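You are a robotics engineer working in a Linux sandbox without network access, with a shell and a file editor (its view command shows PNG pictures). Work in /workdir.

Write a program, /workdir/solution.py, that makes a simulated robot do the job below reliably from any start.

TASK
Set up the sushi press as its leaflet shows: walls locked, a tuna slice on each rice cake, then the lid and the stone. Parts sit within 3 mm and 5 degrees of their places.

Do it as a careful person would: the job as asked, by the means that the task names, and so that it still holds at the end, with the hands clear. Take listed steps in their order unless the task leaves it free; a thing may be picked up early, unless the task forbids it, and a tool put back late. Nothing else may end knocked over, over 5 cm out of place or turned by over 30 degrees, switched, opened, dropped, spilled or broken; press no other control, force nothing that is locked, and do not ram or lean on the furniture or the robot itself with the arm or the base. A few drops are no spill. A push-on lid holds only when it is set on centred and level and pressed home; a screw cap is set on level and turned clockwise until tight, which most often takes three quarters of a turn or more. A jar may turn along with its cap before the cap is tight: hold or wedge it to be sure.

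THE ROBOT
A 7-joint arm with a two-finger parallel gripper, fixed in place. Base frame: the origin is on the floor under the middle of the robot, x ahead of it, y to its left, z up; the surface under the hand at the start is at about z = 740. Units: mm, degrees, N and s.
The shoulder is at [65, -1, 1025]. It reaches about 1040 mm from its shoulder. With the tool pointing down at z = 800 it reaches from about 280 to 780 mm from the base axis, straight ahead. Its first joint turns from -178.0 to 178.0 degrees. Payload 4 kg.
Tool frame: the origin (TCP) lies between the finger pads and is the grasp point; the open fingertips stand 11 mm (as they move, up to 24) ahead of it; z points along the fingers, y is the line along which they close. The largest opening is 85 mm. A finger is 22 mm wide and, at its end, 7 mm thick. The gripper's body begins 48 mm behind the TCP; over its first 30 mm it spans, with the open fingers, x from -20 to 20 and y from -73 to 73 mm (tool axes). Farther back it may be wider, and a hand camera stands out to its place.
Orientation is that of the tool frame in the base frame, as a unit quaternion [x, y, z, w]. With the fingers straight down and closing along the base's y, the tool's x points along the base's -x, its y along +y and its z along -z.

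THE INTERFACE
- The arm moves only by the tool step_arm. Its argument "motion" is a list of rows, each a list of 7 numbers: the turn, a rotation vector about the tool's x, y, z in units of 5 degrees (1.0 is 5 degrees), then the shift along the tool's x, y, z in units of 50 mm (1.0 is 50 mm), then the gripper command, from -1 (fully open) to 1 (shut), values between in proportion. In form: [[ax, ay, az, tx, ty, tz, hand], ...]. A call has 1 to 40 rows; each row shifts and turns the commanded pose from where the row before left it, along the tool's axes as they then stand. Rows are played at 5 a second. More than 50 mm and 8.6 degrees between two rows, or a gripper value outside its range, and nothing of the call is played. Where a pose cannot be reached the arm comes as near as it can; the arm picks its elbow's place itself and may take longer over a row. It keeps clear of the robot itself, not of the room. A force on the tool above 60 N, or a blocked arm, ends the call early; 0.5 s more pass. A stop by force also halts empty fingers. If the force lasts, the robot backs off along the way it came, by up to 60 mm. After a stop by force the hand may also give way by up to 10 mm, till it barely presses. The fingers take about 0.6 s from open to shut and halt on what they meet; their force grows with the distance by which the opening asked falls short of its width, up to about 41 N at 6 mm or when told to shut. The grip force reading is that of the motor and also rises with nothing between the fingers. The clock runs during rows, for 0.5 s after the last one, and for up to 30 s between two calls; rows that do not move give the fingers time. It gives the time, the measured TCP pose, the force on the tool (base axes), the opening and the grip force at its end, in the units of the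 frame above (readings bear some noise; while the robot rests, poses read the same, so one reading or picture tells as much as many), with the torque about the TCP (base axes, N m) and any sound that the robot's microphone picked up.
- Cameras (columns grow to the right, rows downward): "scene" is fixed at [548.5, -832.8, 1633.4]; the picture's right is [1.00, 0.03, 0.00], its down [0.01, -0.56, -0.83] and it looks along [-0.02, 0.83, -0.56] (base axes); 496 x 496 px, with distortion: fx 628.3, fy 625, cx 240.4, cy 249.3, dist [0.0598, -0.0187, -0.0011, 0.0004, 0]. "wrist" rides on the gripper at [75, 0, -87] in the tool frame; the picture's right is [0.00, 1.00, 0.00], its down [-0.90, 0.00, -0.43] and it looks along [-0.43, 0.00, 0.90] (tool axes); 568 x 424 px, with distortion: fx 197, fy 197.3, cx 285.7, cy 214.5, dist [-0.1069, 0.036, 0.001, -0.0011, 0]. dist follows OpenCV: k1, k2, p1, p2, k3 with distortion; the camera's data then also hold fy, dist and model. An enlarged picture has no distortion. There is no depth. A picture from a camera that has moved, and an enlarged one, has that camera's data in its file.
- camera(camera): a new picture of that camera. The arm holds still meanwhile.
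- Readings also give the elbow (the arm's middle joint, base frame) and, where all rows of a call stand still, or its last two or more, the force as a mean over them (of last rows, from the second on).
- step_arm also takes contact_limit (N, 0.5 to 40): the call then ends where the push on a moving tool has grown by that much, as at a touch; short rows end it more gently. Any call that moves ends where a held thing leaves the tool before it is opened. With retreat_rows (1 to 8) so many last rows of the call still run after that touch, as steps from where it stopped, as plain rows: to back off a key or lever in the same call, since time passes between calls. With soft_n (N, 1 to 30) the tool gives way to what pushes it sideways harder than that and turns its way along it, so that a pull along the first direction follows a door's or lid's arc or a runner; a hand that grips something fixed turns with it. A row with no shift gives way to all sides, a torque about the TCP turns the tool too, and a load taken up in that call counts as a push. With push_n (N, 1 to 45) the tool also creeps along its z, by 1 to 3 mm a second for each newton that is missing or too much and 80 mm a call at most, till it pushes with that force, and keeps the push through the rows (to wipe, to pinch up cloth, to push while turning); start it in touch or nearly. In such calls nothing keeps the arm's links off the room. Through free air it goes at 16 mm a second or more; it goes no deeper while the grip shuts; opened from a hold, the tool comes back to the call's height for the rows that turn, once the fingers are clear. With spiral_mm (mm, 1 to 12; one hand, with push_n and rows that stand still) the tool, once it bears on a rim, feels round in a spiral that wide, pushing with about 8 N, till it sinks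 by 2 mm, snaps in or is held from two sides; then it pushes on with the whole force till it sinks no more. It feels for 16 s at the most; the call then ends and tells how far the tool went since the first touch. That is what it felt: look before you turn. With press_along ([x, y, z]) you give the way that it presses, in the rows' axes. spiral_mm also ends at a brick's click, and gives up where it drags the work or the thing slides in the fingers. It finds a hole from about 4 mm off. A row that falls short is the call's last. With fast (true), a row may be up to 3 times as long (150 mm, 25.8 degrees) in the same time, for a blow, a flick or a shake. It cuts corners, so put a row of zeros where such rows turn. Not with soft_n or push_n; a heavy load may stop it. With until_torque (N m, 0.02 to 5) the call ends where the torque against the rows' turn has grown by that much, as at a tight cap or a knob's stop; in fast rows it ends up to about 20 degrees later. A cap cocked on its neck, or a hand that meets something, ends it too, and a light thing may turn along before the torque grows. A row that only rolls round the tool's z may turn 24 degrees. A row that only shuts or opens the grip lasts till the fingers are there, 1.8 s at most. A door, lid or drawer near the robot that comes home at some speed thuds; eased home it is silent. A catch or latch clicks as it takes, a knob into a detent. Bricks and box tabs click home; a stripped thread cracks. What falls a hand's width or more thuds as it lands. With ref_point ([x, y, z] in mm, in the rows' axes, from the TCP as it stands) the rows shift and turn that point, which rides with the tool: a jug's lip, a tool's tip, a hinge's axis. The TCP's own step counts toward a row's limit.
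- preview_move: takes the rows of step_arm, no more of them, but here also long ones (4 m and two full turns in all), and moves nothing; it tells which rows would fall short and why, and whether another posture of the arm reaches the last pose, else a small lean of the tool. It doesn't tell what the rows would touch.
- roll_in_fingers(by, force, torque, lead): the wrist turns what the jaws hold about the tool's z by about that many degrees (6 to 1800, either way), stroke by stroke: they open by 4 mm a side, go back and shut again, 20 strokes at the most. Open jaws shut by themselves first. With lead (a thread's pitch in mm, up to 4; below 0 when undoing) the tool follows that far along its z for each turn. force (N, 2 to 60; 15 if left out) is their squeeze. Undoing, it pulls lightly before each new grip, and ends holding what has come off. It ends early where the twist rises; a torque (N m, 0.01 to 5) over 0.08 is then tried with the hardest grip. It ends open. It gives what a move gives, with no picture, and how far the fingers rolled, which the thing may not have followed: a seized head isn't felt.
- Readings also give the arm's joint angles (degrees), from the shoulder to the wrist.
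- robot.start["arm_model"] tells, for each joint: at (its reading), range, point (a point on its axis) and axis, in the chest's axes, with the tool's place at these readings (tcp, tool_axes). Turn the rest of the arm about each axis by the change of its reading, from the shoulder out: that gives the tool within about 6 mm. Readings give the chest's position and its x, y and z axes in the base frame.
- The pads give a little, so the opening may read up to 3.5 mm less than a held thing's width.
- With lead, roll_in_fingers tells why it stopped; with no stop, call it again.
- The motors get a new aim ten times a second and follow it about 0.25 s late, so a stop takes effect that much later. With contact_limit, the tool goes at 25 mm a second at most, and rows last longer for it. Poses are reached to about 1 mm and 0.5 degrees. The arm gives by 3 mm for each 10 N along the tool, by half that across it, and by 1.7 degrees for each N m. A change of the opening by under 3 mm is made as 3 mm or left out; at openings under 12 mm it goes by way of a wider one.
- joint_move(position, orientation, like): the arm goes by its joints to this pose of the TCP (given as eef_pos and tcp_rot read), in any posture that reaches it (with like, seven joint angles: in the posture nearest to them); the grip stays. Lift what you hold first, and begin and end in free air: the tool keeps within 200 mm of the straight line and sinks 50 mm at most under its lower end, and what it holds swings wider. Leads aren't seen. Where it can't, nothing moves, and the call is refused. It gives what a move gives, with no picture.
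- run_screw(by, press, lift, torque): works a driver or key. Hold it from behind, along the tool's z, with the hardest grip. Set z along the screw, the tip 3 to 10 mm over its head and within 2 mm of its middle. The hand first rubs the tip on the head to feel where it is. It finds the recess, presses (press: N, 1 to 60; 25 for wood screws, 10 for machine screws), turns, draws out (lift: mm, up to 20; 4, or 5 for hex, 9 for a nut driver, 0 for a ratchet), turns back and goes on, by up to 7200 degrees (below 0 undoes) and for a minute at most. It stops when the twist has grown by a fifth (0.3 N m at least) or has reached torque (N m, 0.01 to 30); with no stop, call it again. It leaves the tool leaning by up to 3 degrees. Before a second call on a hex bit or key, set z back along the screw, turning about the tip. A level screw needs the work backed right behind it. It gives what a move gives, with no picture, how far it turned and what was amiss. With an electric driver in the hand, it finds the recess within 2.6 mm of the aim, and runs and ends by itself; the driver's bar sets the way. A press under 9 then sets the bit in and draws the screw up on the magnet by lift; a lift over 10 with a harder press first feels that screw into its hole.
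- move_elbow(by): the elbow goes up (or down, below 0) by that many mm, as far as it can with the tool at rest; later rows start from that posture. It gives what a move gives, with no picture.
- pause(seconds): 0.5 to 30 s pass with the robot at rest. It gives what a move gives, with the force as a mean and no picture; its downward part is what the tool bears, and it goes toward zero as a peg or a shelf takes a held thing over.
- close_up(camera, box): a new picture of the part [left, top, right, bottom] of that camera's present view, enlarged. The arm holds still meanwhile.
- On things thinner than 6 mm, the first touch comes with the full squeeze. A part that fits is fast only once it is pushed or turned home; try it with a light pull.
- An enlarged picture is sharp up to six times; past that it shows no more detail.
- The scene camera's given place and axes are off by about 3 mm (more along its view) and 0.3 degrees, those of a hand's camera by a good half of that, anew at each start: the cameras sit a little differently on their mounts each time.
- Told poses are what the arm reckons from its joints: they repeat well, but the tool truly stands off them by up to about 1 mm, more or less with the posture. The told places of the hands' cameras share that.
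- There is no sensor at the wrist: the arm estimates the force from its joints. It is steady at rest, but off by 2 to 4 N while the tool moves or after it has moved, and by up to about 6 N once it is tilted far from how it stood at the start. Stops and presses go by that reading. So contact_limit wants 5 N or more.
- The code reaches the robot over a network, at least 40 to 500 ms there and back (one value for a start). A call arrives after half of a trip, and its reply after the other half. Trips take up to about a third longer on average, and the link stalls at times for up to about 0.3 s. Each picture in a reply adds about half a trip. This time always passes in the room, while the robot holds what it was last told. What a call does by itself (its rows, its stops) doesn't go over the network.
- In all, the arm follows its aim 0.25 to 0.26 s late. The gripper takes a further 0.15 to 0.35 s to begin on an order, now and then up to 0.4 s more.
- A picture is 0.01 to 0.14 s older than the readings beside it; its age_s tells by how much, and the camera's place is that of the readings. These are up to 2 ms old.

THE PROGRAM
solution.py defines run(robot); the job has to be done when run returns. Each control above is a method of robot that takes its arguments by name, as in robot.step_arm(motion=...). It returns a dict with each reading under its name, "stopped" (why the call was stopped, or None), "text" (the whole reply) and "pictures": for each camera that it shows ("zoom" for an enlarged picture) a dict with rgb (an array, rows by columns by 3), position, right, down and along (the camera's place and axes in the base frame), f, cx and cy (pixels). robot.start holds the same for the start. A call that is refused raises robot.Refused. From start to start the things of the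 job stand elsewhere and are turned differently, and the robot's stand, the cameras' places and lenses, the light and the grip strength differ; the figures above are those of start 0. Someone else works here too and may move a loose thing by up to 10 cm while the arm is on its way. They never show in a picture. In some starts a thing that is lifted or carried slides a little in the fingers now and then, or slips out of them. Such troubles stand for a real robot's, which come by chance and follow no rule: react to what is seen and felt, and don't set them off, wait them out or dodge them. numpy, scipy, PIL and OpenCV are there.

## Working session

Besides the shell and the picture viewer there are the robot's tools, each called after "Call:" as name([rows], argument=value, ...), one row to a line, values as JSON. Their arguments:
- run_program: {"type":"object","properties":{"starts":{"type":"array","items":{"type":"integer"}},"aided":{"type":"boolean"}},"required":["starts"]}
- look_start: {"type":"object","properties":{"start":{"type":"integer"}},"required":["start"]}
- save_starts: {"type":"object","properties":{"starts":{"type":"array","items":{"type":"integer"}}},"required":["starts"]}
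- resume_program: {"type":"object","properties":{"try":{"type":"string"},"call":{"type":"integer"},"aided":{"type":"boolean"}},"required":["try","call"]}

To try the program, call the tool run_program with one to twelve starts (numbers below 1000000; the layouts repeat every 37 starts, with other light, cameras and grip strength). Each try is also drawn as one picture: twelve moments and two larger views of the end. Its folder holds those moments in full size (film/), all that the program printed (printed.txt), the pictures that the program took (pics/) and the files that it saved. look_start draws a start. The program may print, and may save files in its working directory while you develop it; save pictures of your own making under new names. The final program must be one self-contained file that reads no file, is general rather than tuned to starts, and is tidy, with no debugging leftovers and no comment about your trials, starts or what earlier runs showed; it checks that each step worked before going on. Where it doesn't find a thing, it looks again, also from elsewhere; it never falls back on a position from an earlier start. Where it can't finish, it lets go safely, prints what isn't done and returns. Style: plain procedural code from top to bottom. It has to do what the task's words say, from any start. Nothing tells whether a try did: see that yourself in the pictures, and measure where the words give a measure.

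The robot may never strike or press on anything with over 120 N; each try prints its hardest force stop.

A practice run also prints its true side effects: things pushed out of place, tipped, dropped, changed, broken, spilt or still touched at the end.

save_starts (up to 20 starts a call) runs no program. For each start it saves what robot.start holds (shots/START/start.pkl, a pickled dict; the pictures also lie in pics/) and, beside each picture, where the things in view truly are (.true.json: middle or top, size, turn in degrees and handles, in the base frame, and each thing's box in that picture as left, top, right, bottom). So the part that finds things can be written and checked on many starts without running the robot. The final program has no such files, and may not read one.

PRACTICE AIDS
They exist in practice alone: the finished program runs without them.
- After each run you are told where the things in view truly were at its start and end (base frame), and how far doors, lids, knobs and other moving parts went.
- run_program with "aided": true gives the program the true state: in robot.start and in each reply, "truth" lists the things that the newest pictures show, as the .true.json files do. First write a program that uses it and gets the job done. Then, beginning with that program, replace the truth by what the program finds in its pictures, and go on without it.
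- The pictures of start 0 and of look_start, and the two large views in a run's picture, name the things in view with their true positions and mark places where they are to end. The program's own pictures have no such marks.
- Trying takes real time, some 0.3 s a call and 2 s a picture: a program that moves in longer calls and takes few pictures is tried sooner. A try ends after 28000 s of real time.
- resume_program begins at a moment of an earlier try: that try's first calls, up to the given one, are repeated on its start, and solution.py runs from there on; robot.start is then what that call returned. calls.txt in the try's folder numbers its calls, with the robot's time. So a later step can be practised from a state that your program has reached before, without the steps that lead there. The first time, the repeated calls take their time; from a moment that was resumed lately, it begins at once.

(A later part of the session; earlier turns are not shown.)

```bash
cd /workdir && cat src/a_head.py src/e_arm.py src/f_plan.py
```

```text
"""Sets up the sushi press: long walls, short walls, rice, tuna, lid, stone.

The parts are found and measured by fitting their shapes to pictures of the hand's camera.
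A pose is a 4 x 4 matrix in the base frame; lengths are in mm and angles in degrees.
"""
import functools
import itertools
import re

import cv2
import numpy as np
from scipy.spatial import ConvexHull, KDTree
from scipy.spatial.transform import Rotation

TABLE = 740.0
EX, EY, EZ = np.eye(3)


# ---------------------------------------------------------------- poses

def turn(axis, angle):
    """Rotation matrix of a turn about a unit axis."""
    return Rotation.from_rotvec(np.radians(angle) * np.asarray(axis, float)).as_matrix()


def pose(place=(0, 0, 0), axes=np.eye(3)):
    matrix = np.eye(4)
    matrix[:3, :3], matrix[:3, 3] = axes, place
    return matrix


def inverse(matrix):
    return pose(-matrix[:3, :3].T @ matrix[:3, 3], matrix[:3, :3].T)


def apply(matrix, points):
    return np.asarray(points, float) @ matrix[:3, :3].T + matrix[:3, 3]


def shifted(matrix, by):
    return pose(matrix[:3, 3] + by, matrix[:3, :3])


def unit(vectors):
    return vectors / (np.linalg.norm(vectors, axis=-1, keepdims=True) + 1e-12)


def turn_between(start, end):
    """Rotation vector, in base axes, that takes one pose's axes to the other's."""
    return np.degrees(Rotation.from_matrix(end[:3, :3] @ start[:3, :3].T).as_rotvec())


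def nudged(matrix, change):
    """The pose turned about its origin by change[:3] and shifted by change[3:], axes kept square."""
    axes = Rotation.from_rotvec(np.radians(change[:3])).as_matrix() @ matrix[:3, :3]
    return pose(matrix[:3, 3] + change[3:], 1.5 * axes - 0.5 * axes @ axes.T @ axes)


def levelled(place):
    """The pose with the axis that is nearest to the vertical turned right into it."""
    axis = place[:3, abs(place[2, :3]).argmax()]
    return nudged(place, np.r_[np.degrees(np.arcsin(np.cross(axis, EZ) * np.sign(axis[2]))), 0, 0, 0])


def heading(vector):
    return np.degrees(np.arctan2(vector[1], vector[0]))


def wrapped(angle):
    return (angle + 180) % 360 - 180


# ---------------------------------------------------------------- the arm

SHOULDER = np.array([60.0, 0.0, 1025.0])
UPPER_ARM, FOREARM, HAND = 420.8, 314.4, 309.5
STRETCH = 729.0  # the farthest that the wrist is asked to go from the shoulder
BEND = 111.0  # the most that the wrist is asked to bend
BACK = pose(-45 * EZ)  # from a grip to the pose from which it is approached
DOWN = np.diag([1.0, -1.0, -1.0])  # fingers down, the camera on the far side
SIGHT = np.array([-0.43, 0, 0.9])  # where the hand's camera looks, in the tool frame
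ARM = {}  # the robot, its last readings and the opening asked of it


class Setback(Exception):
    """A step went wrong in a way that calls for a new look and another try."""


class Slip(Setback):
    """The hand has stopped feeling what it held."""


class GiveUp(Exception):
    """The job can't be finished."""


def tool_pose(readings=None):
    readings = readings or ARM["readings"]
    return pose(readings["eef_pos"], Rotation.from_quat(readings["tcp_rot"]).as_matrix())


def wrist_of(tool):
    return tool[:3, 3] - HAND * tool[:3, 2] - SHOULDER


def joints_for(tool):
    """The joint angles that give a pose with the elbow up."""
    wrist = wrist_of(tool)
    span = np.linalg.norm(wrist)
    rise, dip = (np.degrees(np.arccos(min(1, (a ** 2 + span ** 2 - b ** 2) / (2 * a * span))))
                 for a, b in ((UPPER_ARM, FOREARM), (FOREARM, UPPER_ARM)))
    pitch = np.degrees(np.arccos(wrist[2] / span))
    hand = (turn(EZ, heading(wrist)) @ turn(EY, pitch + dip)).T @ tool[:3, :3] @ turn(EZ, 180)
    bend = np.degrees(np.arccos(np.clip(hand[2, 2], -1, 1)))
    roll = heading([hand[0, 0] + hand[1, 1], hand[1, 0] - hand[0, 1]])
    swivel = heading(hand[:, 2])
    if abs(swivel) > 100:
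        swivel, bend = wrapped(swivel + 180), -bend
    return np.array([heading(wrist), pitch - rise, 0, rise + dip, -swivel, bend,
                     wrapped(swivel - roll)])


def reachable(tool):
    """Whether the arm takes this pose with some room left in every joint."""
    wrist = wrist_of(tool)
    return (270 < np.linalg.norm(wrist) <= STRETCH + 0.5 and np.hypot(*wrist[:2]) > 190
            and (abs(joints_for(tool)[5:]) < [BEND + 0.5, 160]).all())


def overreach(place, ways):
    """How far the arm is overstretched or its wrist overbent, with the fingers along these ways."""
    wrists = place - HAND * ways - SHOULDER
    spans = np.linalg.norm(wrists, axis=1)
    pitch = np.arccos(wrists[:, 2] / spans) + np.arccos(np.clip(
        (FOREARM ** 2 + spans ** 2 - UPPER_ARM ** 2) / (2 * FOREARM * spans), -1, 1))
    forearms = np.c_[np.sin(pitch)[:, None] * unit(wrists[:, :2]), np.cos(pitch)]
    bends = np.degrees(np.arccos(np.clip((forearms * ways).sum(1), -1, 1)))
    return np.maximum(spans - STRETCH, 0) + np.maximum(bends - BEND, 0)


def leaned(tool):
    """The pose, leaned outward about its TCP as far as the arm's reach asks for."""
    if not overreach(tool[:3, 3], tool[None, :3, 2])[0]:
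        return tool
    leans = np.arange(0, 60, 0.25)[:, None] * (turn(EZ, heading(tool[:3, 3] - SHOULDER)) @ -EY)
    ways = Rotation.from_rotvec(np.radians(leans)).apply(tool[:3, 2])
    return nudged(tool, np.r_[leans[overreach(tool[:3, 3], ways).argmin()], 0, 0, 0])


def to_polar(tool):
    """Bearing, range and height of a pose, its lean (two angles) and its twist."""
    offset = tool[:3, 3] - SHOULDER
    axes = turn(EZ, -heading(offset)) @ tool[:3, :3]
    lean = unit(np.cross(-EZ, axes[:, 2])) * np.arccos(np.clip(-axes[2, 2], -1, 1))
    twist = heading(Rotation.from_rotvec(-lean).apply(axes[:, 0]))
    return np.r_[heading(offset), np.hypot(*offset[:2]), tool[2, 3], np.degrees(lean[:2]), twist]


def from_polar(polar):
    bearing = turn(EZ, polar[0])
    lean = Rotation.from_rotvec(np.radians([polar[3], polar[4], 0])).as_matrix()
    return pose(bearing @ [polar[1], 0, polar[2]] + SHOULDER * [1, 1, 0],
                bearing @ lean @ turn(EZ, polar[5]) @ DOWN)


def straight(start, end, step, turn_step=5):
    """Poses along the straight way, at most a step apart."""
    change = np.r_[turn_between(start, end), end[:3, 3] - start[:3, 3]]
    count = 1 + int(max(np.linalg.norm(change[3:]) / step, np.linalg.norm(change[:3]) / turn_step))
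    return [nudged(start, change * (k + 1) / count) for k in range(count)]


def arc(start, end):
    """Poses that sweep round the robot, start and end gently, and don't wind up the wrist."""
    a, b = to_polar(start), to_polar(end)
    knots = [from_polar(a + (b - a) * t) for t in np.linspace(0, 1, 5)]
    count = 1 + int(sum(max(np.linalg.norm(q[:3, 3] - p[:3, 3]) / 33,
                            np.linalg.norm(turn_between(p, q)) / 6)
                        for p, q in zip(knots, knots[1:])))
    times = np.arange(count + 1) / count
    return [from_polar(a + (b - a) * t) for t in times - np.sin(2 * np.pi * times) / 22]


def rows_for(path):
    """The rows of step_arm that lead the tool along these poses."""
    rows, last = [], tool_pose()
    for goal in path:
        for here in straight(last, leaned(goal), 49, 8.4):
            step = inverse(last) @ here
            rows.append(np.r_[turn_between(np.eye(4), step) / 5, step[:3, 3] / 50,
                              1 - ARM["opening"] / 42.5].tolist())
            last = here
    return rows


def falls_short(path):
    """Whether the arm, from its present posture, would be unable to follow these poses."""
    while len(rows_for(path)) > 40:
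        path = path[:-1]
    text = ARM["robot"].preview_move(motion=rows_for(path))["text"]
    return any(float(mm) > 4 or float(angle) > 3
               for mm, angle in re.findall(r"short by ([\d.]+) mm and ([\d.]+) degrees", text))


def go_by_joints(goal):
    """Takes the arm to a pose in free air and to its elbow-up posture there, if it can."""
    try:
        ARM["readings"] = ARM["robot"].joint_move(
            position=goal[:3, 3].tolist(), like=joints_for(goal).tolist(),
            orientation=Rotation.from_matrix(goal[:3, :3]).as_quat().tolist())
    except ARM["robot"].Refused as reason:
        print("The arm keeps its posture:", reason)


def play(path, **options):
    """Sends the tool along these poses. Gives why it was stopped, or None."""
    joints = ARM["readings"]["joint angles"]
    if joints[1] > 80 and abs(joints[2]) > 35:  # the elbow has swung out and hangs low
        ARM["readings"] = ARM["robot"].move_elbow(by=200)
    rows = rows_for(path)
    for first in range(0, len(rows), 40):
        ARM["readings"] = ARM["robot"].step_arm(motion=rows[first:first + 40], **options)
        stopped = ARM["readings"]["stopped"]
        if stopped and "left the tool" in stopped:
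            raise Slip(stopped)
        if stopped:
            return stopped
    return None


def follow(path):
    """Moves through free air."""
    stopped = play(path)
    if stopped:
        raise Setback(stopped)


def settle(goal, within_mm=0.35):
    """Goes straight to a pose nearby and works off what is left."""
    for _ in range(4):
        here = tool_pose()
        if (np.linalg.norm(here[:3, 3] - goal[:3, 3]) < within_mm
                and np.linalg.norm(turn_between(here, leaned(goal))) < 0.7 * within_mm):
            return
        follow(straight(here, goal, 15))
    if (np.linalg.norm(tool_pose()[:3, 3] - goal[:3, 3]) > 3
            or np.linalg.norm(turn_between(tool_pose(), leaned(goal))) > 2):
        raise Setback("the arm doesn't get to its pose")


def feel_to(goal, force):
    """Goes straight to a pose or to a touch. Gives how far short of the pose it ended."""
    way = unit(goal[:3, 3] - tool_pose()[:3, 3])
    play(straight(tool_pose(), goal, 5), contact_limit=force)
    return (goal[:3, 3] - tool_pose()[:3, 3]) @ way


def set_opening(width):
    """Drives the fingers to an opening. Gives the opening that results."""
    ARM["opening"] = float(np.clip(width, 0, 85))
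    ARM["readings"] = ARM["robot"].step_arm(motion=[[0] * 6 + [1 - ARM["opening"] / 42.5]])
    return ARM["readings"]["gripper_width"]


def snap(points=None):
    """An enlarged picture of these points, or of all that lies ahead of the fingers."""
    first, tool = ARM["robot"].start, tool_pose()
    picture = first["pictures"]["wrist"]
    size = np.array(picture["rgb"].shape[1::-1])
    low, high = size * [0.19, 0], size * [0.81, 0.63]
    if points is not None:
        camera = inverse(tool_pose(first)) @ told_camera(picture)
        local = apply(inverse(tool @ camera), points)
        rays = local[:, :2] / np.maximum(local[:, 2:], 30)
        rays *= 1 + picture["dist"][0] * np.minimum((rays ** 2).sum(1, keepdims=True), 0.8)
        pixels = picture["f"] * rays + [picture["cx"], picture["cy"]]
        low = np.clip(pixels.min(0) - 14, 0, size - 80)
        high = np.clip(pixels.max(0) + 14, low + 80, size)
    reply = ARM["robot"].close_up(camera="wrist", box=[int(v) for v in (*low, *high)])
    return make_view(reply["pictures"]["zoom"], tool, ARM["readings"]["gripper_width"])

# ---------------------------------------------------------------- choosing grips and ways

# The parts as last seen, the outline of the robot and of all places where parts were (extent,
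# with its sides as the fence), the tool's poses where the present step went wrong, and what
# the survey adds about the table.
WORK = {"parts": [], "base": None, "held": None, "extent": SHOULDER[None, :2], "mishaps": []}
FOOD = ("rice cake", "tuna slice")
BOARD = 8.0  # the height allowed for whatever flat thing covers the table
# Where a part may be held: closing axis, middle and half sizes of the piece between the pads,
# and offsets along the part.
HOLDS = {
    "long wall": [(k, (0, 0, 0), (102, 6, 24), (0, -20, 20, -42, 42, -62, 62)) for k in (1, 2)],
    "short wall": [(k, (0, 0, 0), (50, 6, 24), (0, -14, 14, -28, 28)) for k in (1, 2)],
    "lid": [(0, (0, 0, 8), (8, 20, 9), (-48, 48)), (1, (0, 0, -9), (74, 25, 8), (0, -20, 20))],
    "stone": [(k, (0, 0, 0), (37, 23, 22.5), (0, -12, 12)) for k in (0, 1, 2)],
    "rice cake": [(k, (0, 0, 0), (23.5, 23.5, 10), (0,)) for k in (0, 1)],
    "tuna slice": [(k, (0, 0, 0), (23, 23, 5.5), (0,)) for k in (0, 1)],
}


def all_but(part):
    """The known parts without this one, or without the one that it is a planned stand-in for."""
    return [other for other in WORK["parts"] if other is not part.get("of", part)]


def cloud(part):
    model = SHAPES[part["kind"]]
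    return apply(part["pose"], np.vstack([model["edges"][:, 0], model["faces"][:, 0]]))


def beyond_fence(spots):
    return (spots @ WORK["fence"][:, :2].T + WORK["fence"][:, 2]).max(-1)


def bare_share(points):
    """How many of these points, as a share, lie over table that has been seen bare."""
    cells = (points[None, :, :2] - WORK["spots"][0, 0]) / CELL
    return sample(WORK["bare"].astype(np.float32), cells).mean()


def whole_hand(width):
    """The hand with its camera and the wrist behind it."""
    return np.vstack([hand_boxes(width), [[(38, -22, -112), (92, 22, -76)],
                                          [(-42, -42, -HAND - 40), (42, 42, -150)]]])


@functools.cache
def grips(kind):
    """The ways to hold a part: tool poses in the part's frame, widths, and how poor each is."""
    pad = np.array([(x, 0, -z) for x in spread(-11, 11, 3, 0) for z in spread(0, 24, 1, 0)])
    found = []
    for (axis, middle, half, offsets), angle in itertools.product(HOLDS[kind], range(48)):
        across, half = np.eye(3)[axis], np.array(half)
        along = turn(across, 7.5 * angle) @ np.eye(3)[axis - 1]
        axes = np.array([np.cross(across, along), across, along]).T
        face = np.argmax(abs(along) / half)
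        for offset, depth in itertools.product(offsets, (22, 16, 13, 10.5, 9, 7.5)):
            short = (half[face] - depth + 11 * abs(axes[face, 0])) / abs(along[face])
            tip = pose(middle + offset * EX - short * along, axes)
            sides = [apply(tip, pad + side * (half[axis] - 0.5) * EY) for side in (1, -1)]
            touched = [points[within(SHAPES[kind]["boxes"], points)] for points in sides]
            area = 3.1 * min(len(points) for points in touched)
            if area > 60:
                lever = np.linalg.norm(np.cross(np.vstack(touched).mean(0), across))
                cost = 300 / area + (lever / 40) ** 2 + 0.3 * max(depth - 13, 0) * (kind in FOOD)
                found += [(tip @ pose(-fingertip(2 * half[axis]) * EZ, turn(EZ, roll)),
                           2 * half[axis], cost) for roll in (0, 180)]
    return [np.array(column) for column in zip(*found)]


def obstacles(part):
    """Points on all that a hand at this part may meet, the part itself included."""
    points = [cloud(other) for other in all_but(part)]
    foot = cloud(part)[:, 2].min()
    level = TABLE + BOARD if foot < TABLE + 2 else min(foot, TABLE + BOARD)
    covered = WORK["covered"][np.hypot(*(WORK["covered"] - part["pose"][:2, 3]).T) < 170]
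    points = np.vstack(points + [cloud(part), np.c_[covered, np.full(len(covered), level)]])
    return points[np.linalg.norm(points - part["pose"][:3, 3], axis=1) < 330]


def clearance(tool, width, opening, points):
    """The least gap between the points and a hand that opens from width to opening.

    The hand must also keep above the table, and near the room that the job's things take up.
    """
    boxes = whole_hand(opening)
    boxes[:4, 1, 2] += fingertip(width) - fingertip(opening)
    hand = apply(tool, corners(boxes))
    gap = min(hand[:, 2].min() - TABLE,
              (70 + 0.5 * (hand[:, 2] - TABLE) - beyond_fence(hand[:, :2])).min())
    local = apply(inverse(tool), points)
    local = local[(abs(local[:, :2]) < 105).all(1) & (local[:, 2] < 35)][:, None]
    gaps = np.maximum(boxes[:, 0] - local, local - boxes[:, 1]).max(-1)
    return min(gap, (gaps - 5 * (boxes[:, 1, 2] < -40)).min(initial=99))


def room_for_hand(tool, width, points, plays):
    """How far the fingers can open past the width here, and what that lack of room costs."""
    for play_mm in plays:
        if width + play_mm <= 85 and clearance(tool, width, width + play_mm, points) > 0.9:
            return width + play_mm, 12 / play_mm
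    tight = clearance(tool, width, width + plays[-1], points)
    return width + plays[-1], 8 - 2 * tight if tight > -1.5 else np.inf


def posture_cost(tool):
    """What it costs the arm to take this pose and the one from which it is approached."""
    taken = [leaned(tool), leaned(tool @ BACK)]
    lean, farther = (np.linalg.norm(turn_between(tool, other)) for other in taken)
    if max(lean, farther - 2) > 6 or not all(reachable(other) for other in taken):
        return np.inf
    mishaps = sum(np.hypot(*(other - tool)[:2, 3]) < 60 and np.linalg.norm(turn_between(other, tool)) < 18
                  for other in WORK["mishaps"])
    return (max(lean, farther - 2) / 2.5) ** 2 + (to_polar(tool)[5] / 130) ** 4 + 4 * mishaps


def needed_lift(tool, width, opening, points):
    """How far above this pose the hand has to stay to be clear of the points."""
    lift = 0
    while lift < 45:
        gap = clearance(shifted(tool, lift * EZ), width, opening, points)
        if gap > 1:
            break
        lift += 1.2 - gap
    return lift


def best_move(part, goals, steepest, takes):
    """The best grip that takes a part to one of the goals, where the tool tilts by steepest at most.

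    takes keeps what has been worked out about each grip on the part as it lies.
    """
    frames, widths, costs = grips(part["kind"])
    start = part["pose"] @ frames
    options = []
    for goal in goals:
        end = goal @ frames
        tilts = np.degrees(np.arccos(np.clip([-start[:, 2, 2], -end[:, 2, 2]], -1, 1)))
        over = [np.linalg.norm(tools[:, :3, 3] - HAND * tools[:, :3, 2] - SHOULDER, axis=1)
                - STRETCH for tools in (start, end)]
        aslant = np.degrees(np.arccos(-end[:, 2, :3] @ SIGHT)) - 26
        total = (costs + ((tilts / 22) ** 2 + (np.maximum(over, 0) / 20) ** 2).sum(0)
                 + (np.maximum(aslant, 0) / 18) ** 2)
        low = np.minimum(*[tools[:, 2, 3] + fingertip(widths) * tools[:, 2, 2]
                           - 11 * abs(tools[:, 2, 0]) for tools in (start, end)])
        usable = (tilts[0] < 62) & (tilts[1] < steepest) & (np.max(over, 0) < 32) & (low > TABLE)
        around = obstacles({"kind": part["kind"], "pose": goal, "of": part.get("of", part)})
        options += [(total[k], k, goal, around) for k in np.nonzero(usable)[0]]
    here, best, tried = obstacles(part), {"cost": np.inf}, 0
    for cost, k, goal, there in sorted(options, key=lambda option: option[0]):
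        if cost + 2 > best["cost"] or tried > 150:
            break
        if k not in takes:
            strain = posture_cost(start[k])
            opening, lack = (room_for_hand(start[k], widths[k], here, (18, 12, 8, 5))
                             if strain < np.inf else (0, 0))
            takes[k] = opening, strain + lack, lack
        cost += takes[k][1]
        if cost < best["cost"]:
            cost += posture_cost(goal @ frames[k])
        if cost < best["cost"]:
            tried += 1
            lift = 0
            if part["kind"] in FOOD:  # where the fingers have no room, food drops the last bit
                lift = needed_lift(goal @ frames[k], widths[k], widths[k] + 6, there)
            goal = shifted(goal, lift * EZ)
            release, lack = room_for_hand(goal @ frames[k], widths[k], there, (12, 6))
            if cost + lack + lift / 20 < best["cost"]:
                best = {"cost": cost + lack + lift / 20, "grip": frames[k], "width": widths[k],
                        "opening": takes[k][0], "lack": takes[k][2], "release": release,
                        "goal": goal, "lift": lift}
    return best if best["cost"] < np.inf else None


def spare_places(part, turns):
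    """Sets of poses, with these axes, that put a part on the bare table: one set for each spot."""
    bare, spots = WORK["bare"].astype(np.uint8), WORK["spots"]
    for other in all_but(part):
        outline = np.int32((cloud(other)[:, :2] - spots[0, 0]) / CELL)
        cv2.fillConvexPoly(bare, cv2.convexHull(outline), 0)
    room = CELL * cv2.distanceTransform(bare, cv2.DIST_L2, 3)
    worth = (np.minimum(room, 110) - 0.25 * abs(np.linalg.norm(spots - SHOULDER[:2], axis=-1) - 520)
             - 0.1 * np.linalg.norm(spots - WORK["base"]["pose"][:2, 3], axis=-1))
    worth[(room < 25) | (beyond_fence(spots) > 40)] = -np.inf
    while worth.max() > -np.inf:
        spot, places = spots.reshape(-1, 2)[worth.argmax()], []
        for axes in turns:
            place = pose([*spot, TABLE + abs(axes[2]) @ SHAPES[part["kind"]]["half"]], axes)
            foot = (cloud({"kind": part["kind"], "pose": place})[None, :, :2] - spots[0, 0]) / CELL
            if sample(room, foot).min() > 12:
                places.append(place)
        worth[np.linalg.norm(spots - spot, axis=-1) < (70 if places else 25)] = -np.inf
        if places:
            yield places


def fall_risk(kind, place):
    """What it costs that a part on its end would not land on the bare table if it fell over."""
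    reach = 2 * SHAPES[kind]["half"][0] * (abs(place[2, 0]) > 0.7)
    line = place[:2, 3] + np.linspace(-reach, reach, 21)[:, None] * place[:2, 1]
    return 15 * (1 - bare_share(line))


def all_round(rests):
    return [turn(EZ, yaw) @ rest for rest in rests for yaw in range(0, 360, 30)]


def nearer_upright(place):
    """The ways to lie that follow on this pose: a part is righted by way of standing on its end."""
    return [RESTS[side] for side in
            (["+z"] if max(abs(place[2, 0]), place[2, 2]) > 0.7 else ["+x", "-x"])]


def plan(part, goals):
    """A move to one of the goals or, if there is none, to a stop on the table on the way there."""
    kind, takes = part["kind"], {}
    steepest = 10 if kind in FOOD else 16 if "wall" in kind else 47
    move = best_move(part, goals, steepest, takes)
    if move:
        return dict(move, in_press=True)
    for rests in (nearer_upright(part["pose"]), [levelled(part["pose"])[:3, :3]]):
        for places in itertools.islice(spare_places(part, all_round(rests)), 3):
            moves = filter(None, (best_move(part, [place], 62, takes) for place in places))
            moves = [dict(move, cost=move["cost"] + fall_risk(kind, move["goal"])) for move in moves]
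            ways = []
            for move in sorted(moves, key=lambda move: move["cost"])[:6]:
                there, retakes = {"kind": kind, "pose": move["goal"], "of": part}, {}
                onward = spare_places(there, all_round(nearer_upright(there["pose"])))
                ahead = best_move(there, goals, steepest, retakes)
                cost = ahead["cost"] if ahead else 8 + (
                    best_move(there, next(onward, []), 62, retakes) or {"cost": np.inf})["cost"]
                ways.append(dict(move, cost=move["cost"] + cost, in_press=False))
            best = min(ways, key=lambda way: way["cost"], default=None)
            if best and best["cost"] < np.inf:
                return best
    return None


def lifted(tool, margin):
    """The pose, raised until the hand and what it holds are so far above all other parts."""
    held, points = WORK["held"], corners(whole_hand(ARM["opening"]))
    if held:
        load = apply(inverse(held["grip"]), corners(SHAPES[held["kind"]]["boxes"]))
        points = np.vstack([points, load])
    tops = [cloud(part)[:, 2].max() for part in WORK["parts"] if part is not held]
    return shifted(tool, EZ * max(0, max(tops + [TABLE + 60]) + margin - apply(tool, points)[:, 2].min()))


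def way_to(goal):
    """Poses that lead up, across above all the parts, and down to the goal."""
    here = tool_pose()
    across = [lifted(tool, 18) for tool in arc(here, goal)]
    up = straight(here, across[0], 22) if across[0][2, 3] > here[2, 3] + 1 else []
    down = straight(across[-1], goal, 22) if across[-1][2, 3] > goal[2, 3] + 1 else []
    return up + across[1:] + down


def aloft(tool):
    """A pose like this one, high up and well within reach."""
    polar = to_polar(tool)
    polar[1] = np.clip(polar[1], 430, 520)
    return leaned(lifted(from_polar(polar), 170))


def travel(goal):
    """Takes the tool to a pose. A posture that doesn't lead there is changed high above the table."""
    joints, empty = ARM["readings"]["joint angles"], not WORK["held"]
    if empty and abs(joints[2]) > 25:
        ARM["readings"] = ARM["robot"].move_elbow(by=250)
    path = way_to(goal)
    if (empty and abs(joints[4]) > 110) or falls_short(path):
        follow(way_to(aloft(tool_pose())))
        go_by_joints(aloft(goal))
        path = way_to(goal)
    follow(path)
```

```bash
cd /workdir && python3 sm.py 033; cat harness.py | head -150; cat solution_low.py; cut -c1-260 runs/033_start1/log.txt | tail -80
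```

```text
033_start1 0:1.6/0 1:1.4/0 2:1.7/1 3:0.9/1 4:1.9/0 DROP <held thing left tool> NUDGE <there is no way to take rice cake> KICK9.7 6:3.8/0! <rice cake doesn't sit right> NUDGE <there is no way to take rice cake> NUDGE <there is no way to take rice cake> NUDGE <there is no way to take rice cake> NUDGE <there is no way to take rice cake> NUDGE <there is no way to take rice cake> NUDGE <there is no way to take rice cake> NUDGE <there is no way to take rice cake> NUDGE <there is no way to take rice cake> NUDGE <there is no way to take rice cake> NUDGE <there is no way to take rice cake> NUDGE <there is no way to take rice cake> NUDGE <there is no way to take rice cake> NUDGE <there is no way to take rice cake> NUDGE <there is no way to take rice cake> NUDGE <there is no way to take rice cake> NUDGE <there is no way to take rice cake> <Stopped: harness limit> <Not done: rice cake, tuna slice, tuna slic>  real 687 s cpu 170 s, pictures 175
033_start3 0:1.5/0 1:1.1/0 2:1.5/0 3:1.4/0 4:1.1/0 DROP <held thing left tool> NUDGE <there is no way to take rice cake> NUDGE <there is no way to take rice cake> held DROP <held thing left tool> NUDGE <there is no way to take rice cake> NUDGE <there is no way to take rice cake> DROP <held thing left tool> 7:1.0/0 <tuna slice isn't where it was> DROP held 8:5.7/0! <tuna slice doesn't sit right> via <fingers met something beside tuna slice> via <fingers met something beside tuna slice> NUDGE <there is no way to take tuna slice> NUDGE <there is no way to take tuna slice> DROP <held thing left tool> NUDGE <there is no way to take tuna slice> 10:1.1/0 11:1.3/0  real 823 s cpu 131 s, pictures 196
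033_start36 0:1.3/0 1:1.4/0 2:1.9/0 3:0.8/0 4:1.3/0 DROP <held thing left tool> NUDGE <there is no way to take rice cake> DROP <held thing left tool> via <fingers met something beside rice cake> via <fingers met something beside rice cake> via <fingers met something beside rice cake> via <fingers met something beside rice cake> via <fingers met something beside rice cake> via <fingers met something beside rice cake> via <fingers met something beside rice cake> via <fingers met something beside rice cake> via <fingers met something beside rice cake> via <fingers met something beside rice cake> via <fingers met something beside rice cake> via <fingers met something beside rice cake> via <fingers met something beside rice cake> via <fingers met something beside rice cake> via <fingers met something beside rice cake> via <fingers met something beside rice cake> <Stopped: harness limit> <Not done: rice cake, tuna slice, tuna slic>  real 850 s cpu 280 s, pictures 189
"""dev harness: logs what core does; solution.py = 'from harness import run'"""
import sys,pickle,time,traceback,os; sys.path.insert(0,'/workdir')
import numpy as np,cv2
import core as C
from tools import draw,desc
np.set_printoptions(suppress=True,precision=2,linewidth=200)
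LOG=[];N=[0]
OUT=open('log.txt','w',buffering=1)
import builtins
def print(*a,**k): builtins.print(*a,file=OUT)
C.print=lambda *a:(print(*a),builtins.print('[%.0f]'%C.ARM['readings'].get('time',0),str(' '.join(map(str,a)))[:90]))
def P(*a): print('[%6.1f]'%C.ARM['readings'].get('time',0),*a)
def wrap(name,after=None,before=None):
    f=getattr(C,name)
    def g(*a,**k):
        if before: before(*a,**k)
        t=time.process_time()
        r=f(*a,**k)
        if after: after(r,time.process_time()-t,*a,**k)
        return r
    setattr(C,name,g)
def state(): return dict(parts=[dict(p) for p in C.WORK['parts']],mount=C.MOUNT.copy(),tint=dict(C.TINT))
mv=C.make_view
def make_view(p,t=None,w=None):
    v=mv(p,t,w);v['n']=len(LOG)
    LOG.append(dict(picture={k:x for k,x in p.items()},tool=t,width=w,tag=TAG[0],**state()));VIEWS.append(v);return v
VIEWS=[];TAG=['']
C.make_view=make_view
def overlay(tag,k=1,parts=None):
    for v in VIEWS[-k:]:
        LOG[v['n']]['after']=state()
        cv2.imwrite('o%03d_%s.jpg'%(v['n'],tag),draw(v,parts or C.WORK['parts'])[...,::-1],[1,88])
def rel(p):
    T=C.inverse(C.WORK['base']['pose'])@p['pose']
    return 'rel %s rot %s'%(T[:3,3],C.turn_between(np.eye(4),T) if abs(T[0,0])>.99 and T[0,0]>0 else np.r_[np.degrees(T[2,1]),np.degrees(-T[2,0]),C.heading(T[:,0])])
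def sup(p,k=1): return C.support(p,VIEWS[-k:],C.WORK['parts'])
def listing(*a,**k):
    for p in C.WORK['parts']:
        if 'step' not in p: print('      ',p['kind'],desc(p['pose']),'s%.2f'%p.get('support',0))
    P('missing',C.missing())
def tag(n): return lambda *a,**k:TAG.__setitem__(0,n)
wrap('survey',listing,tag('survey'))
wrap('look_near',lambda r,t,c:(P('look_near',c,'cpu %.0f'%t),listing(),overlay('near',4)),tag('near'))
wrap('calibrate',lambda r,t,e:P('mount',C.MOUNT,'base',desc(C.WORK['base']['pose'])),tag('calib'))
wrap('inspect',lambda r,t,p:(P('inspect',p['kind'],r,desc(p['pose']),'s%.2f'%sup(p,2)),overlay('inspect',2)),tag('inspect'))
def plan_after(r,t,p,g):
    if 'of' not in p:
        P('plan',r and r['in_press'],'cpu %.1f'%t,r and 'cost %.1f lack %.1f width %g open %g release %g lift %.1f grip %s from %s to %s'%(r['cost'],r['lack'],r['width'],r['opening'],r['release'],r['lift'],r['grip'][:3,3],C.to_polar(p['pose']@r['grip']).round(),C.to_polar(r['goal']@r['grip']).round()))
wrap('plan',plan_after,lambda p,g:pickle.dump((C.WORK,p,g),open('plan%03d.pkl'%len(LOG),'wb')))
CUR=[None]
def closing(k,w,q):
    p=CUR[0];v=VIEWS[-1];P('  hover',desc(p['pose']),'s%.2f'%sup(p),near(p),'joints',np.round(C.ARM['readings']['joint angles']));overlay('hover')
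wrap('close_on',None,closing)
wrap('pick',None,lambda p,*a:(tag('hover')(),CUR.__setitem__(0,p)))
wrap('put',None,tag('put'))
wrap('still_held',lambda r,t:P('STILL',r))
wrap('way_out',lambda r,t,p:P('WAYOUT',r))
wrap('drag',lambda r,t,p:r and P('DRAG'))
wrap('nudge',None,lambda p:P('NUDGE',rel(p),near(p)))
wrap('set_opening',lambda r,t,w:P('  opening',w,'->',r,C.ARM['readings']['finger_force']))
wrap('feel_to',lambda r,t,g,f:P('  feel short %.2f'%r,'side',(g[:3,3]-C.tool_pose()[:3,3]),'F',C.ARM['readings']['wrist_force'],C.ARM['readings']['stopped'] or ''))
G=[None]
def grip_after(r,t,v):
    p=C.WORK['held'];d=C.inverse(p['grip'])@G[0]
    P('  in hand',r,'s%.2f'%sup(p),near(p),'slid(tool)',C.inverse(p['grip'])[:3,3]-C.inverse(G[0])[:3,3],C.turn_between(C.inverse(G[0]),C.inverse(p['grip'])),'w',C.ARM['readings']['gripper_width'],'f',C.ARM['readings']['finger_force'],'joints',np.round(C.ARM['readings']['joint angles']));overlay('put')
wrap('measure_grip',grip_after,lambda v:G.__setitem__(0,C.WORK['held']['grip']))
wrap('measure_press',lambda r,t,v:P('  press',r,desc(C.WORK['base']['pose']),'s%.2f'%sup(C.WORK['base'],len(v))))
wrap('sits_right',lambda r,t,p,s:(P('SITS',s,p['kind'],r,rel(p),'s%.2f'%sup(p,3),near(p)),overlay('sits',3)),tag('sits'))
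wrap('play',lambda r,t,path,**k:r and not k and P('  STOP',r,C.tool_pose()[:3,3]))
wrap('go_by_joints',lambda r,t,g:P('BYJOINTS',C.to_polar(g).round(),np.round(C.ARM['readings']['joint angles']),C.ARM['readings']['stopped']),lambda g:P('  from',np.round(C.ARM['readings']['joint angles'])))
wrap('falls_short',lambda r,t,p:r and P('  falls short',C.to_polar(p[-1]).round()))
wrap('close_on',lambda r,t,k,w,m:k in C.FOOD and P('  GRIP',k[:4],'%.1f %.1f %.1f'%(C.ARM['opening'],C.ARM['readings']['gripper_width'],C.ARM['readings']['finger_force'])))
LIMIT=[14]
def limit(c):
    LIMIT[0]-=1
    if LIMIT[0]<0: raise C.GiveUp('harness limit')
wrap('look_near',None,limit)
CHAOS=dict(p=0,kinds=None,left=0)
import random
_follow=C.follow
def follow(path):
    h=C.WORK['held']
    if h and len(path)>8 and TAG[0]=='put' and sys._getframe(1).f_code.co_name=='travel' and CHAOS['left']>0 and (not CHAOS['kinds'] or h['kind'] in CHAOS['kinds']) and not CHAOS.get('done')==len(C.open_steps()):
        B=C.inverse(C.WORK['base']['pose'])
        ks=[k for k,t in enumerate(path) if (abs((B@t@C.inverse(h['grip']))[:2,3])<[110,65]).all()]
        ks=ks[:max(2,len(ks)*2//3)] if random.random()<CHAOS.get('press',.6) else list(range(2,min(len(path),10)))
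        if ks and random.random()<CHAOS['p']:
            k=random.choice(ks);CHAOS['left']-=1;CHAOS['done']=len(C.open_steps())
            _follow(path[:k+1]);P('CHAOS drop',h['kind'],(B@C.tool_pose()@C.inverse(h['grip']))[:3,3])
            w=C.ARM['opening'];so(C.ARM['readings']['gripper_width']+8);so(w)
            raise C.Slip('the held thing left the tool')
    return _follow(path)
C.follow=follow;so=C.set_opening
_put=C.put
def put(move):
    h=C.WORK['held']
    if h['kind'] in C.FOOD and move['in_press'] and CHAOS.get('low') and random.random()<CHAOS['low'] and CHAOS.get('done')!=len(C.open_steps()):
        CHAOS['done']=len(C.open_steps());B=C.WORK['base']['pose'];g=C.inverse(B)@move['goal']
        g[2,3]=55+C.SHAPES[h['kind']]['half'][2];g[0,3]+=(-np.sign(g[0,3]) if abs(g[0,3])>9 else random.choice((1,-1)))*random.choice((3.5,3.5,6,10,18))
        T=B@g@h['grip'];C.travel(T);C.settle(T);P('CHAOS drop low',h['kind'],g[:3,3])
        w=C.ARM['opening'];so(C.ARM['readings']['gripper_width']+8);_follow(C.straight(T,C.shifted(T,25*C.EZ),12));so(w)
        raise C.Slip('the held thing left the tool')
    return _put(move)
C.put=put
TRUTH=[None]
def truths(kind):
    from tools import KIND
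    T=TRUTH[0] or []
    if isinstance(T,dict): T=T['things']
    return [(t['centre'],t['yaw'],t['tilt']) for t in T if KIND.get(t['name'])==kind]
def near(p):
    T=truths(p['kind'])
    if not T: return ''
    c,y,t=min(T,key=lambda t:np.linalg.norm(np.array(t[0])-p['pose'][:3,3]))
    return 'TRUE-fit %s yaw %g tilt %g'%((np.array(c)-p['pose'][:3,3]).round(1),y,t)
class Spy:
    def __init__(s,r): s.r=r
    def __getattr__(s,n):
        f=getattr(s.r,n)
        if n!='close_up': return f
        def g(**k):
            r=f(**k);TRUTH[0]=r.get('truth');return r
        return g
def run(robot):
    robot=Spy(robot)
    t=time.time()
    try: C.run(robot)
    except BaseException: traceback.print_exc(file=sys.stdout)
    P('end; open',C.open_steps());P('end; real %.0f s cpu %.0f s, pictures %d'%(time.time()-t,time.process_time(),len(LOG)))
    pickle.dump(LOG,open('log.pkl','wb'));pickle.dump(C.WORK,open('work.pkl','wb'))
import sys; sys.path.insert(0,'/workdir')
import harness
from harness import run
harness.CHAOS.update(low=.8);harness.LIMIT[0]=18
       tuna slice [528.34  46.73 751.13] yaw 24.47 tilt 6.89 s0.96
       tuna slice [594.66  76.82 750.08] yaw 24.70 tilt 1.41 s0.92
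       base [476.85 393.03 752.23] yaw 131.79 tilt 0.01 s0.90
       stone [254.01 392.28 769.63] yaw 166.29 tilt 0.89 s0.89
       rice cake [513.17 353.67 773.99] yaw 131.66 tilt 0.69 s0.94
[ 746.6] missing []
[ 755.5] inspect rice cake True [513.11 353.   774.89] yaw 131.53 tilt 0.00 s0.95
[ 755.5] plan None cpu 2.8 None
[ 755.5] NUDGE rel [-54.01  -0.37  22.66] rot [ 0.01 -0.   -0.26] TRUE-fit [-1.1 -1.  -0.9] yaw -48 tilt 0
[ 764.8]   feel short 0.33 side [ 0.01  0.1  -0.34] F [-1.0, -1.1, 0.7] 
[ 765.7]   feel short 0.24 side [-0.13  0.33  0.56] F [-0.3, -1.3, 0.5] 
Trying again: there is no way to take the rice cake
[ 777.7]   press True [476.85 393.01 752.18] yaw 131.80 tilt 0.00 s0.94
[ 777.7] look_near [513.11 353.   774.89] cpu 4
       tuna slice [660.09 106.61 750.41] yaw 24.65 tilt 0.67 s0.97
       lid [ 60.21 509.38 764.71] yaw 125.37 tilt 0.72 s0.96
       tuna slice [528.34  46.73 751.13] yaw 24.47 tilt 6.89 s0.96
       tuna slice [594.66  76.82 750.08] yaw 24.70 tilt 1.41 s0.92
       base [476.85 393.01 752.18] yaw 131.80 tilt 0.00 s0.90
       stone [254.01 392.28 769.63] yaw 166.29 tilt 0.89 s0.89
       rice cake [513.13 353.65 773.96] yaw 131.76 tilt 0.32 s0.92
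[ 777.7] missing []
[ 786.1] inspect rice cake True [513.14 353.07 774.69] yaw 131.52 tilt 0.00 s0.94
[ 786.1] plan None cpu 2.8 None
[ 786.1] NUDGE rel [-53.96  -0.44  22.52] rot [ 0.   -0.   -0.28] TRUE-fit [-1.1 -1.1 -0.7] yaw -48 tilt 0
[ 796.0]   feel short -0.61 side [-0.26 -0.13  0.61] F [-1.0, -0.3, 1.8] 
[ 796.8]   feel short -0.90 side [ 0.87 -0.09 -0.59] F [-0.1, -0.5, 0.4] 
Trying again: there is no way to take the rice cake
[ 807.8]   press True [476.88 392.9  752.18] yaw 131.80 tilt 0.00 s0.96
[ 807.8] look_near [513.14 353.07 774.69] cpu 4
       tuna slice [660.09 106.61 750.41] yaw 24.65 tilt 0.67 s0.97
       lid [ 60.21 509.38 764.71] yaw 125.37 tilt 0.72 s0.96
       tuna slice [528.34  46.73 751.13] yaw 24.47 tilt 6.89 s0.96
       tuna slice [594.66  76.82 750.08] yaw 24.70 tilt 1.41 s0.92
       base [476.88 392.9  752.18] yaw 131.80 tilt 0.00 s0.90
       stone [254.01 392.28 769.63] yaw 166.29 tilt 0.89 s0.89
       rice cake [513.18 353.71 773.7 ] yaw 131.61 tilt 0.42 s0.95
[ 807.8] missing []
[ 815.9] inspect rice cake True [513.07 353.27 774.68] yaw 131.51 tilt 0.00 s0.95
[ 815.9] plan None cpu 2.7 None
[ 815.9] NUDGE rel [-53.67  -0.57  22.5 ] rot [ 0.   -0.   -0.29] TRUE-fit [-1.1 -1.3 -0.7] yaw -48 tilt 0
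[ 826.0]   feel short -0.26 side [-0.23  0.27  0.25] F [-1.4, -0.7, 1.3] 
[ 826.9]   feel short -0.65 side [ 0.51 -0.39 -0.15] F [0.0, 0.3, 1.2] 
Trying again: there is no way to take the rice cake
[ 837.9]   press True [476.83 392.86 752.11] yaw 131.87 tilt 0.00 s0.94
[ 837.9] look_near [513.07 353.27 774.68] cpu 4
       tuna slice [660.09 106.61 750.41] yaw 24.65 tilt 0.67 s0.97
       lid [ 60.21 509.38 764.71] yaw 125.37 tilt 0.72 s0.96
       tuna slice [528.34  46.73 751.13] yaw 24.47 tilt 6.89 s0.96
       tuna slice [594.66  76.82 750.08] yaw 24.70 tilt 1.41 s0.92
       base [476.83 392.86 752.11] yaw 131.87 tilt 0.00 s0.90
       stone [254.01 392.28 769.63] yaw 166.29 tilt 0.89 s0.89
       rice cake [513.08 353.79 774.04] yaw 131.60 tilt 0.72 s0.95
[ 837.9] missing []
[ 846.2] inspect rice cake True [512.98 353.41 774.98] yaw 131.53 tilt 0.00 s0.95
[ 846.2] plan None cpu 2.8 None
[ 846.2] NUDGE rel [-53.5   -0.59  22.87] rot [-0.   -0.   -0.34] TRUE-fit [-1.  -1.4 -1. ] yaw -48 tilt 0
[ 855.6]   feel short 1.15 side [-0.02 -0.29 -1.14] F [-0.4, -0.5, 2.1] 
[ 856.4]   feel short 0.13 side [-0.29 -0.19  0.06] F [1.6, -0.2, 3.1] 
Trying again: there is no way to take the rice cake
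[ 867.5]   press True [476.69 392.92 752.1 ] yaw 131.81 tilt 0.00 s0.93
[ 867.5] look_near [512.98 353.41 774.98] cpu 4
       tuna slice [660.09 106.61 750.41] yaw 24.65 tilt 0.67 s0.97
       lid [ 60.21 509.38 764.71] yaw 125.37 tilt 0.72 s0.96
       tuna slice [528.34  46.73 751.13] yaw 24.47 tilt 6.89 s0.96
       tuna slice [594.66  76.82 750.08] yaw 24.70 tilt 1.41 s0.92
       base [476.69 392.92 752.1 ] yaw 131.81 tilt 0.00 s0.90
       stone [254.01 392.28 769.63] yaw 166.29 tilt 0.89 s0.89
       rice cake [512.21 353.67 774.19] yaw 131.62 tilt 0.34 s0.95
[ 867.5] missing []
[ 876.5] inspect rice cake True [512.36 353.12 774.85] yaw 131.62 tilt 0.00 s0.95
[ 876.5] plan None cpu 2.6 None
[ 876.5] NUDGE rel [-53.45  -0.05  22.75] rot [-0.   0.  -0.2] TRUE-fit [-0.4 -1.1 -0.9] yaw -48 tilt 0
[ 886.4]   feel short 0.35 side [-0.24 -0.28 -0.36] F [0.0, -0.7, 4.4] 
[ 887.2]   feel short 1.47 side [-1.27  0.84  0.14] F [0.7, -1.1, 5.0] 
Trying again: there is no way to take the rice cake
Stopped: harness limit
Not done: rice cake, tuna slice, tuna slice, tuna slice, lid, stone
[ 890.8] end; open [6, 7, 8, 9, 10, 11]
[ 890.8] end; real 687 s cpu 170 s, pictures 175
```

```bash
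cd /workdir && grep -n -E "NUDGE|feel|SITS|CHAOS|KICK|GRIP|in hand" runs/033_start1/log.txt | cut -c1-220 | sed -n '20,90p'; ls runs/033_start1 | head -80; cat sheet.py
```

```text
69:[ 246.0]   feel short -0.60 side [0.39 0.15 0.6 ] F [-0.3, -1.0, 1.2] 
72:[ 252.8] SITS 4 rice cake True rel [ 0.43 -0.91 23.62] rot [-0.04  0.02  0.15] s0.85 TRUE-fit [-0.1 -1.5 -1.7] yaw 42 tilt 0
75:[ 266.1]   feel short 0.17 side [-0.59  0.81 -0.17] F [-0.2, -2.6, 1.0] 
79:[ 271.9]   GRIP rice 44.4 44.8 0.9
80:[ 280.1] CHAOS drop low rice cake [32.5  0.  65. ]
83:[ 283.6]   in hand False s0.19 TRUE-fit [ -4.   3. -56.] yaw -48 tilt 36 slid(tool) [0. 0. 0.] [0. 0. 0.] w 44.8 f 0.1 joints [44. 46. -4. 73.  4. 62. -7.]
86:[ 283.6]   in hand False s0.19 TRUE-fit [ -4.   3. -56.] yaw -48 tilt 36 slid(tool) [0. 0. 0.] [0. 0. 0.] w 44.8 f 0.1 joints [44. 46. -4. 73.  4. 62. -7.]
102:[ 310.5] NUDGE rel [38.2   0.12 34.85] rot [-0.55 33.52 -0.14] TRUE-fit [-0.7 -1.3 -0.8] yaw -48 tilt 36
103:[ 321.2]   feel short -0.18 side [0.59 0.18 0.17] F [2.0, -0.7, 0.8] 
104:[ 323.1]   feel short -0.13 side [ 0.36  0.13 -0.13] F [0.1, -1.7, -0.4] 
105:[ 331.6]   feel short -0.05 side [-0.14 -0.61  0.04] F [-0.7, -1.7, 1.6] 
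121:[ 365.9]   feel short 0.28 side [ 0.82 -0.13 -0.29] F [1.0, -0.8, 1.8] 
128:[ 379.2]   GRIP rice 44.4 43.1 2.1
129:[ 383.8]   in hand True s0.50 TRUE-fit [ 0.4 -1.1 -0.4] yaw -49 tilt 0 slid(tool) [ 0.17 -0.04  0.38] [-0.08  0.   -0.29] w 43.1 f 1.3 joints [36. 46. -5. 75.  4. 59.  1.]
131:[ 388.7]   feel short -0.29 side [ 0.2  -0.3   0.28] F [1.0, -0.4, 0.4] 
134:[ 397.0] SITS 6 rice cake False rel [-51.88  -1.14  25.06] rot [-0.08  0.31 -0.06] s0.74 TRUE-fit [-1.2 -0.8 -3.1] yaw -48 tilt 0
148:[ 420.8] NUDGE rel [-46.82  -0.52  22.51] rot [ 0.01  0.01 -0.15] TRUE-fit [ 2.4 -4.3 -0.6] yaw -48 tilt 0
149:[ 430.3]   feel short 0.97 side [-0.25  0.11 -0.97] F [0.3, -1.3, 3.3] 
150:[ 431.2]   feel short 0.92 side [ 0.28 -0.93 -0.07] F [0.4, 0.9, 3.2] 
164:[ 456.7] NUDGE rel [-47.64   1.1   27.75] rot [  7.48   1.31 179.92] TRUE-fit [ 4.3 -4.7 -5.9] yaw -49 tilt 0
165:[ 465.9]   feel short -0.51 side [-0.31  0.27  0.48] F [-0.2, 0.0, 1.8] 
166:[ 467.4]   feel short -0.76 side [-0.31  0.92 -0.12] F [-0.5, 0.1, 0.3] 
167:[ 476.2]   feel short -0.19 side [-0.38 -0.23  0.18] F [-0.4, -0.3, 1.2] 
181:[ 494.1] NUDGE rel [-54.14  -0.66  22.56] rot [ 0.    0.   -0.28] TRUE-fit [-1.3 -1.2 -0.7] yaw -48 tilt 0
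182:[ 503.0]   feel short -0.15 side [1.26 0.42 0.04] F [-0.3, 1.1, 2.1] 
183:[ 503.9]   feel short 0.40 side [-0.79  0.05 -0.06] F [0.0, -1.0, 1.5] 
197:[ 521.4] NUDGE rel [-54.13  -0.37  22.48] rot [-0.01  0.   -0.37] TRUE-fit [-1.  -1.  -0.5] yaw -48 tilt 0
198:[ 530.4]   feel short 0.34 side [-0.22  0.4  -0.46] F [-0.5, 0.3, 1.2] 
199:[ 531.3]   feel short 0.13 side [-0.55 -0.39  0.04] F [0.8, -0.9, 0.6] 
213:[ 549.4] NUDGE rel [-53.96  -0.28  23.11] rot [ 0.    0.   -0.26] TRUE-fit [-1.2 -1.  -1.2] yaw -48 tilt 0
214:[ 558.6]   feel short 0.19 side [-0.01  0.13 -0.19] F [-0.3, -0.3, 1.0] 
215:[ 559.4]   feel short 0.66 side [-0.96 -0.12 -0.69] F [0.3, -0.3, 1.5] 
229:[ 577.2] NUDGE rel [-54.13  -0.39  22.52] rot [ 0.    0.01 -0.35] TRUE-fit [-1.2 -1.  -0.6] yaw -48 tilt 0
230:[ 586.7]   feel short -0.73 side [-0.04 -0.07  0.73] F [-0.4, 0.3, 0.7] 
231:[ 587.5]   feel short -0.41 side [ 0.02 -0.36 -0.67] F [1.0, -0.8, 1.0] 
245:[ 605.4] NUDGE rel [-53.76  -0.63  22.74] rot [-0.   -0.   -0.38] TRUE-fit [-1.2 -1.2 -0.8] yaw -48 tilt 0
246:[ 614.4]   feel short 0.10 side [ 0.01  0.53 -0.14] F [0.0, -0.9, 1.8] 
247:[ 615.2]   feel short -1.08 side [ 0.82 -0.71 -0.14] F [0.1, -0.4, 1.5] 
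261:[ 635.5] NUDGE rel [-54.06  -0.8   23.14] rot [ 0.    0.   -0.25] TRUE-fit [-1.5 -1.2 -1.3] yaw -48 tilt 0
262:[ 646.4]   feel short -0.17 side [0.36 0.67 0.02] F [0.9, -0.3, -0.6] 
263:[ 647.2]   feel short -0.30 side [ 0.06 -0.36  0.32] F [0.9, -0.3, 1.6] 
277:[ 667.9] NUDGE rel [-54.28  -0.75  22.9 ] rot [-0.    0.   -0.17] TRUE-fit [-1.4 -1.2 -0.9] yaw -48 tilt 0
278:[ 677.2]   feel short -0.05 side [-0.72 -0.35 -0.01] F [-0.1, -0.2, -0.2] 
279:[ 678.1]   feel short 0.37 side [-0.23  0.42  0.29] F [-0.3, -0.1, 0.5] 
293:[ 697.4] NUDGE rel [-53.79  -0.44  22.62] rot [-0.    0.   -0.29] TRUE-fit [-1.  -1.2 -0.7] yaw -48 tilt 0
294:[ 706.8]   feel short -0.10 side [ 0.15 -0.21  0.09] F [-0.6, 1.1, 1.6] 
295:[ 707.6]   feel short 0.12 side [-0.3  -0.2  -0.31] F [-0.3, -0.1, 1.2] 
309:[ 726.1] NUDGE rel [-53.82  -0.68  23.02] rot [-0.    0.   -0.33] TRUE-fit [-1.3 -1.2 -1. ] yaw -48 tilt 0
310:[ 736.0]   feel short -0.52 side [-0.04 -1.04  0.4 ] F [0.0, 0.5, 1.2] 
311:[ 736.9]   feel short -0.03 side [-0.1   0.23 -0.8 ] F [-0.2, 0.2, -0.5] 
325:[ 755.5] NUDGE rel [-54.01  -0.37  22.66] rot [ 0.01 -0.   -0.26] TRUE-fit [-1.1 -1.  -0.9] yaw -48 tilt 0
326:[ 764.8]   feel short 0.33 side [ 0.01  0.1  -0.34] F [-1.0, -1.1, 0.7] 
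327:[ 765.7]   feel short 0.24 side [-0.13  0.33  0.56] F [-0.3, -1.3, 0.5] 
341:[ 786.1] NUDGE rel [-53.96  -0.44  22.52] rot [ 0.   -0.   -0.28] TRUE-fit [-1.1 -1.1 -0.7] yaw -48 tilt 0
342:[ 796.0]   feel short -0.61 side [-0.26 -0.13  0.61] F [-1.0, -0.3, 1.8] 
343:[ 796.8]   feel short -0.90 side [ 0.87 -0.09 -0.59] F [-0.1, -0.5, 0.4] 
357:[ 815.9] NUDGE rel [-53.67  -0.57  22.5 ] rot [ 0.   -0.   -0.29] TRUE-fit [-1.1 -1.3 -0.7] yaw -48 tilt 0
358:[ 826.0]   feel short -0.26 side [-0.23  0.27  0.25] F [-1.4, -0.7, 1.3] 
359:[ 826.9]   feel short -0.65 side [ 0.51 -0.39 -0.15] F [0.0, 0.3, 1.2] 
373:[ 846.2] NUDGE rel [-53.5   -0.59  22.87] rot [-0.   -0.   -0.34] TRUE-fit [-1.  -1.4 -1. ] yaw -48 tilt 0
374:[ 855.6]   feel short 1.15 side [-0.02 -0.29 -1.14] F [-0.4, -0.5, 2.1] 
375:[ 856.4]   feel short 0.13 side [-0.29 -0.19  0.06] F [1.6, -0.2, 3.1] 
389:[ 876.5] NUDGE rel [-53.45  -0.05  22.75] rot [-0.   0.  -0.2] TRUE-fit [-0.4 -1.1 -0.9] yaw -48 tilt 0
390:[ 886.4]   feel short 0.35 side [-0.24 -0.28 -0.36] F [0.0, -0.7, 4.4] 
391:[ 887.2]   feel short 1.47 side [-1.27  0.84  0.14] F [0.7, -1.1, 5.0] 
calls.txt
film
film.png
log.pkl
log.txt
o020_inspect.jpg
o021_inspect.jpg
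o022_hover.jpg
o023_put.jpg
o024_sits.jpg
o025_sits.jpg
o026_sits.jpg
o027_inspect.jpg
o028_inspect.jpg
o029_hover.jpg
o030_put.jpg
o031_sits.jpg
o032_sits.jpg
o033_sits.jpg
o034_inspect.jpg
o035_inspect.jpg
o036_hover.jpg
o037_put.jpg
o038_sits.jpg
o039_sits.jpg
o040_sits.jpg
o041_inspect.jpg
o042_inspect.jpg
o043_hover.jpg
o044_put.jpg
o045_sits.jpg
o046_sits.jpg
o047_sits.jpg
o048_inspect.jpg
o049_inspect.jpg
o050_hover.jpg
o051_put.jpg
o052_sits.jpg
o053_sits.jpg
o054_sits.jpg
o055_inspect.jpg
o056_inspect.jpg
o057_hover.jpg
o058_put.jpg
o059_put.jpg
o060_near.jpg
o061_near.jpg
o062_near.jpg
o063_near.jpg
o064_inspect.jpg
o065_inspect.jpg
o066_near.jpg
o067_near.jpg
o068_near.jpg
o069_near.jpg
o070_inspect.jpg
o071_inspect.jpg
o072_inspect.jpg
o073_inspect.jpg
o074_hover.jpg
o075_put.jpg
o076_sits.jpg
o077_sits.jpg
o078_sits.jpg
o079_near.jpg
o080_near.jpg
o081_near.jpg
o082_near.jpg
o083_inspect.jpg
o084_inspect.jpg
o085_near.jpg
o086_near.jpg
o087_near.jpg
o088_near.jpg
o089_inspect.jpg
o090_inspect.jpg
o091_near.jpg
o092_near.jpg
o093_near.jpg
o094_near.jpg
"""sheet.py run i j k ... : log pictures with the model drawn as it stood afterwards"""
from tools import *
L=loadlog(sys.argv[1]);a=sys.argv[2:]
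if not a: print(' '.join('%d:%s'%(i,e['tag']) for i,e in enumerate(L) if e['tag'] not in('survey','calib','near')));sys.exit()
ims=[]
for k in a:
    i=int(k.rstrip('r'));e=L[i];v=logview(e)
    im=draw(v,[] if k[-1]=='r' else e.get('after',e)['parts']);cv2.putText(im,'%d %s'%(i,e['tag']),(5,22),0,.7,(255,255,0),2);ims.append(im)
sheet(ims,3 if len(ims)>4 else 2,400)
```

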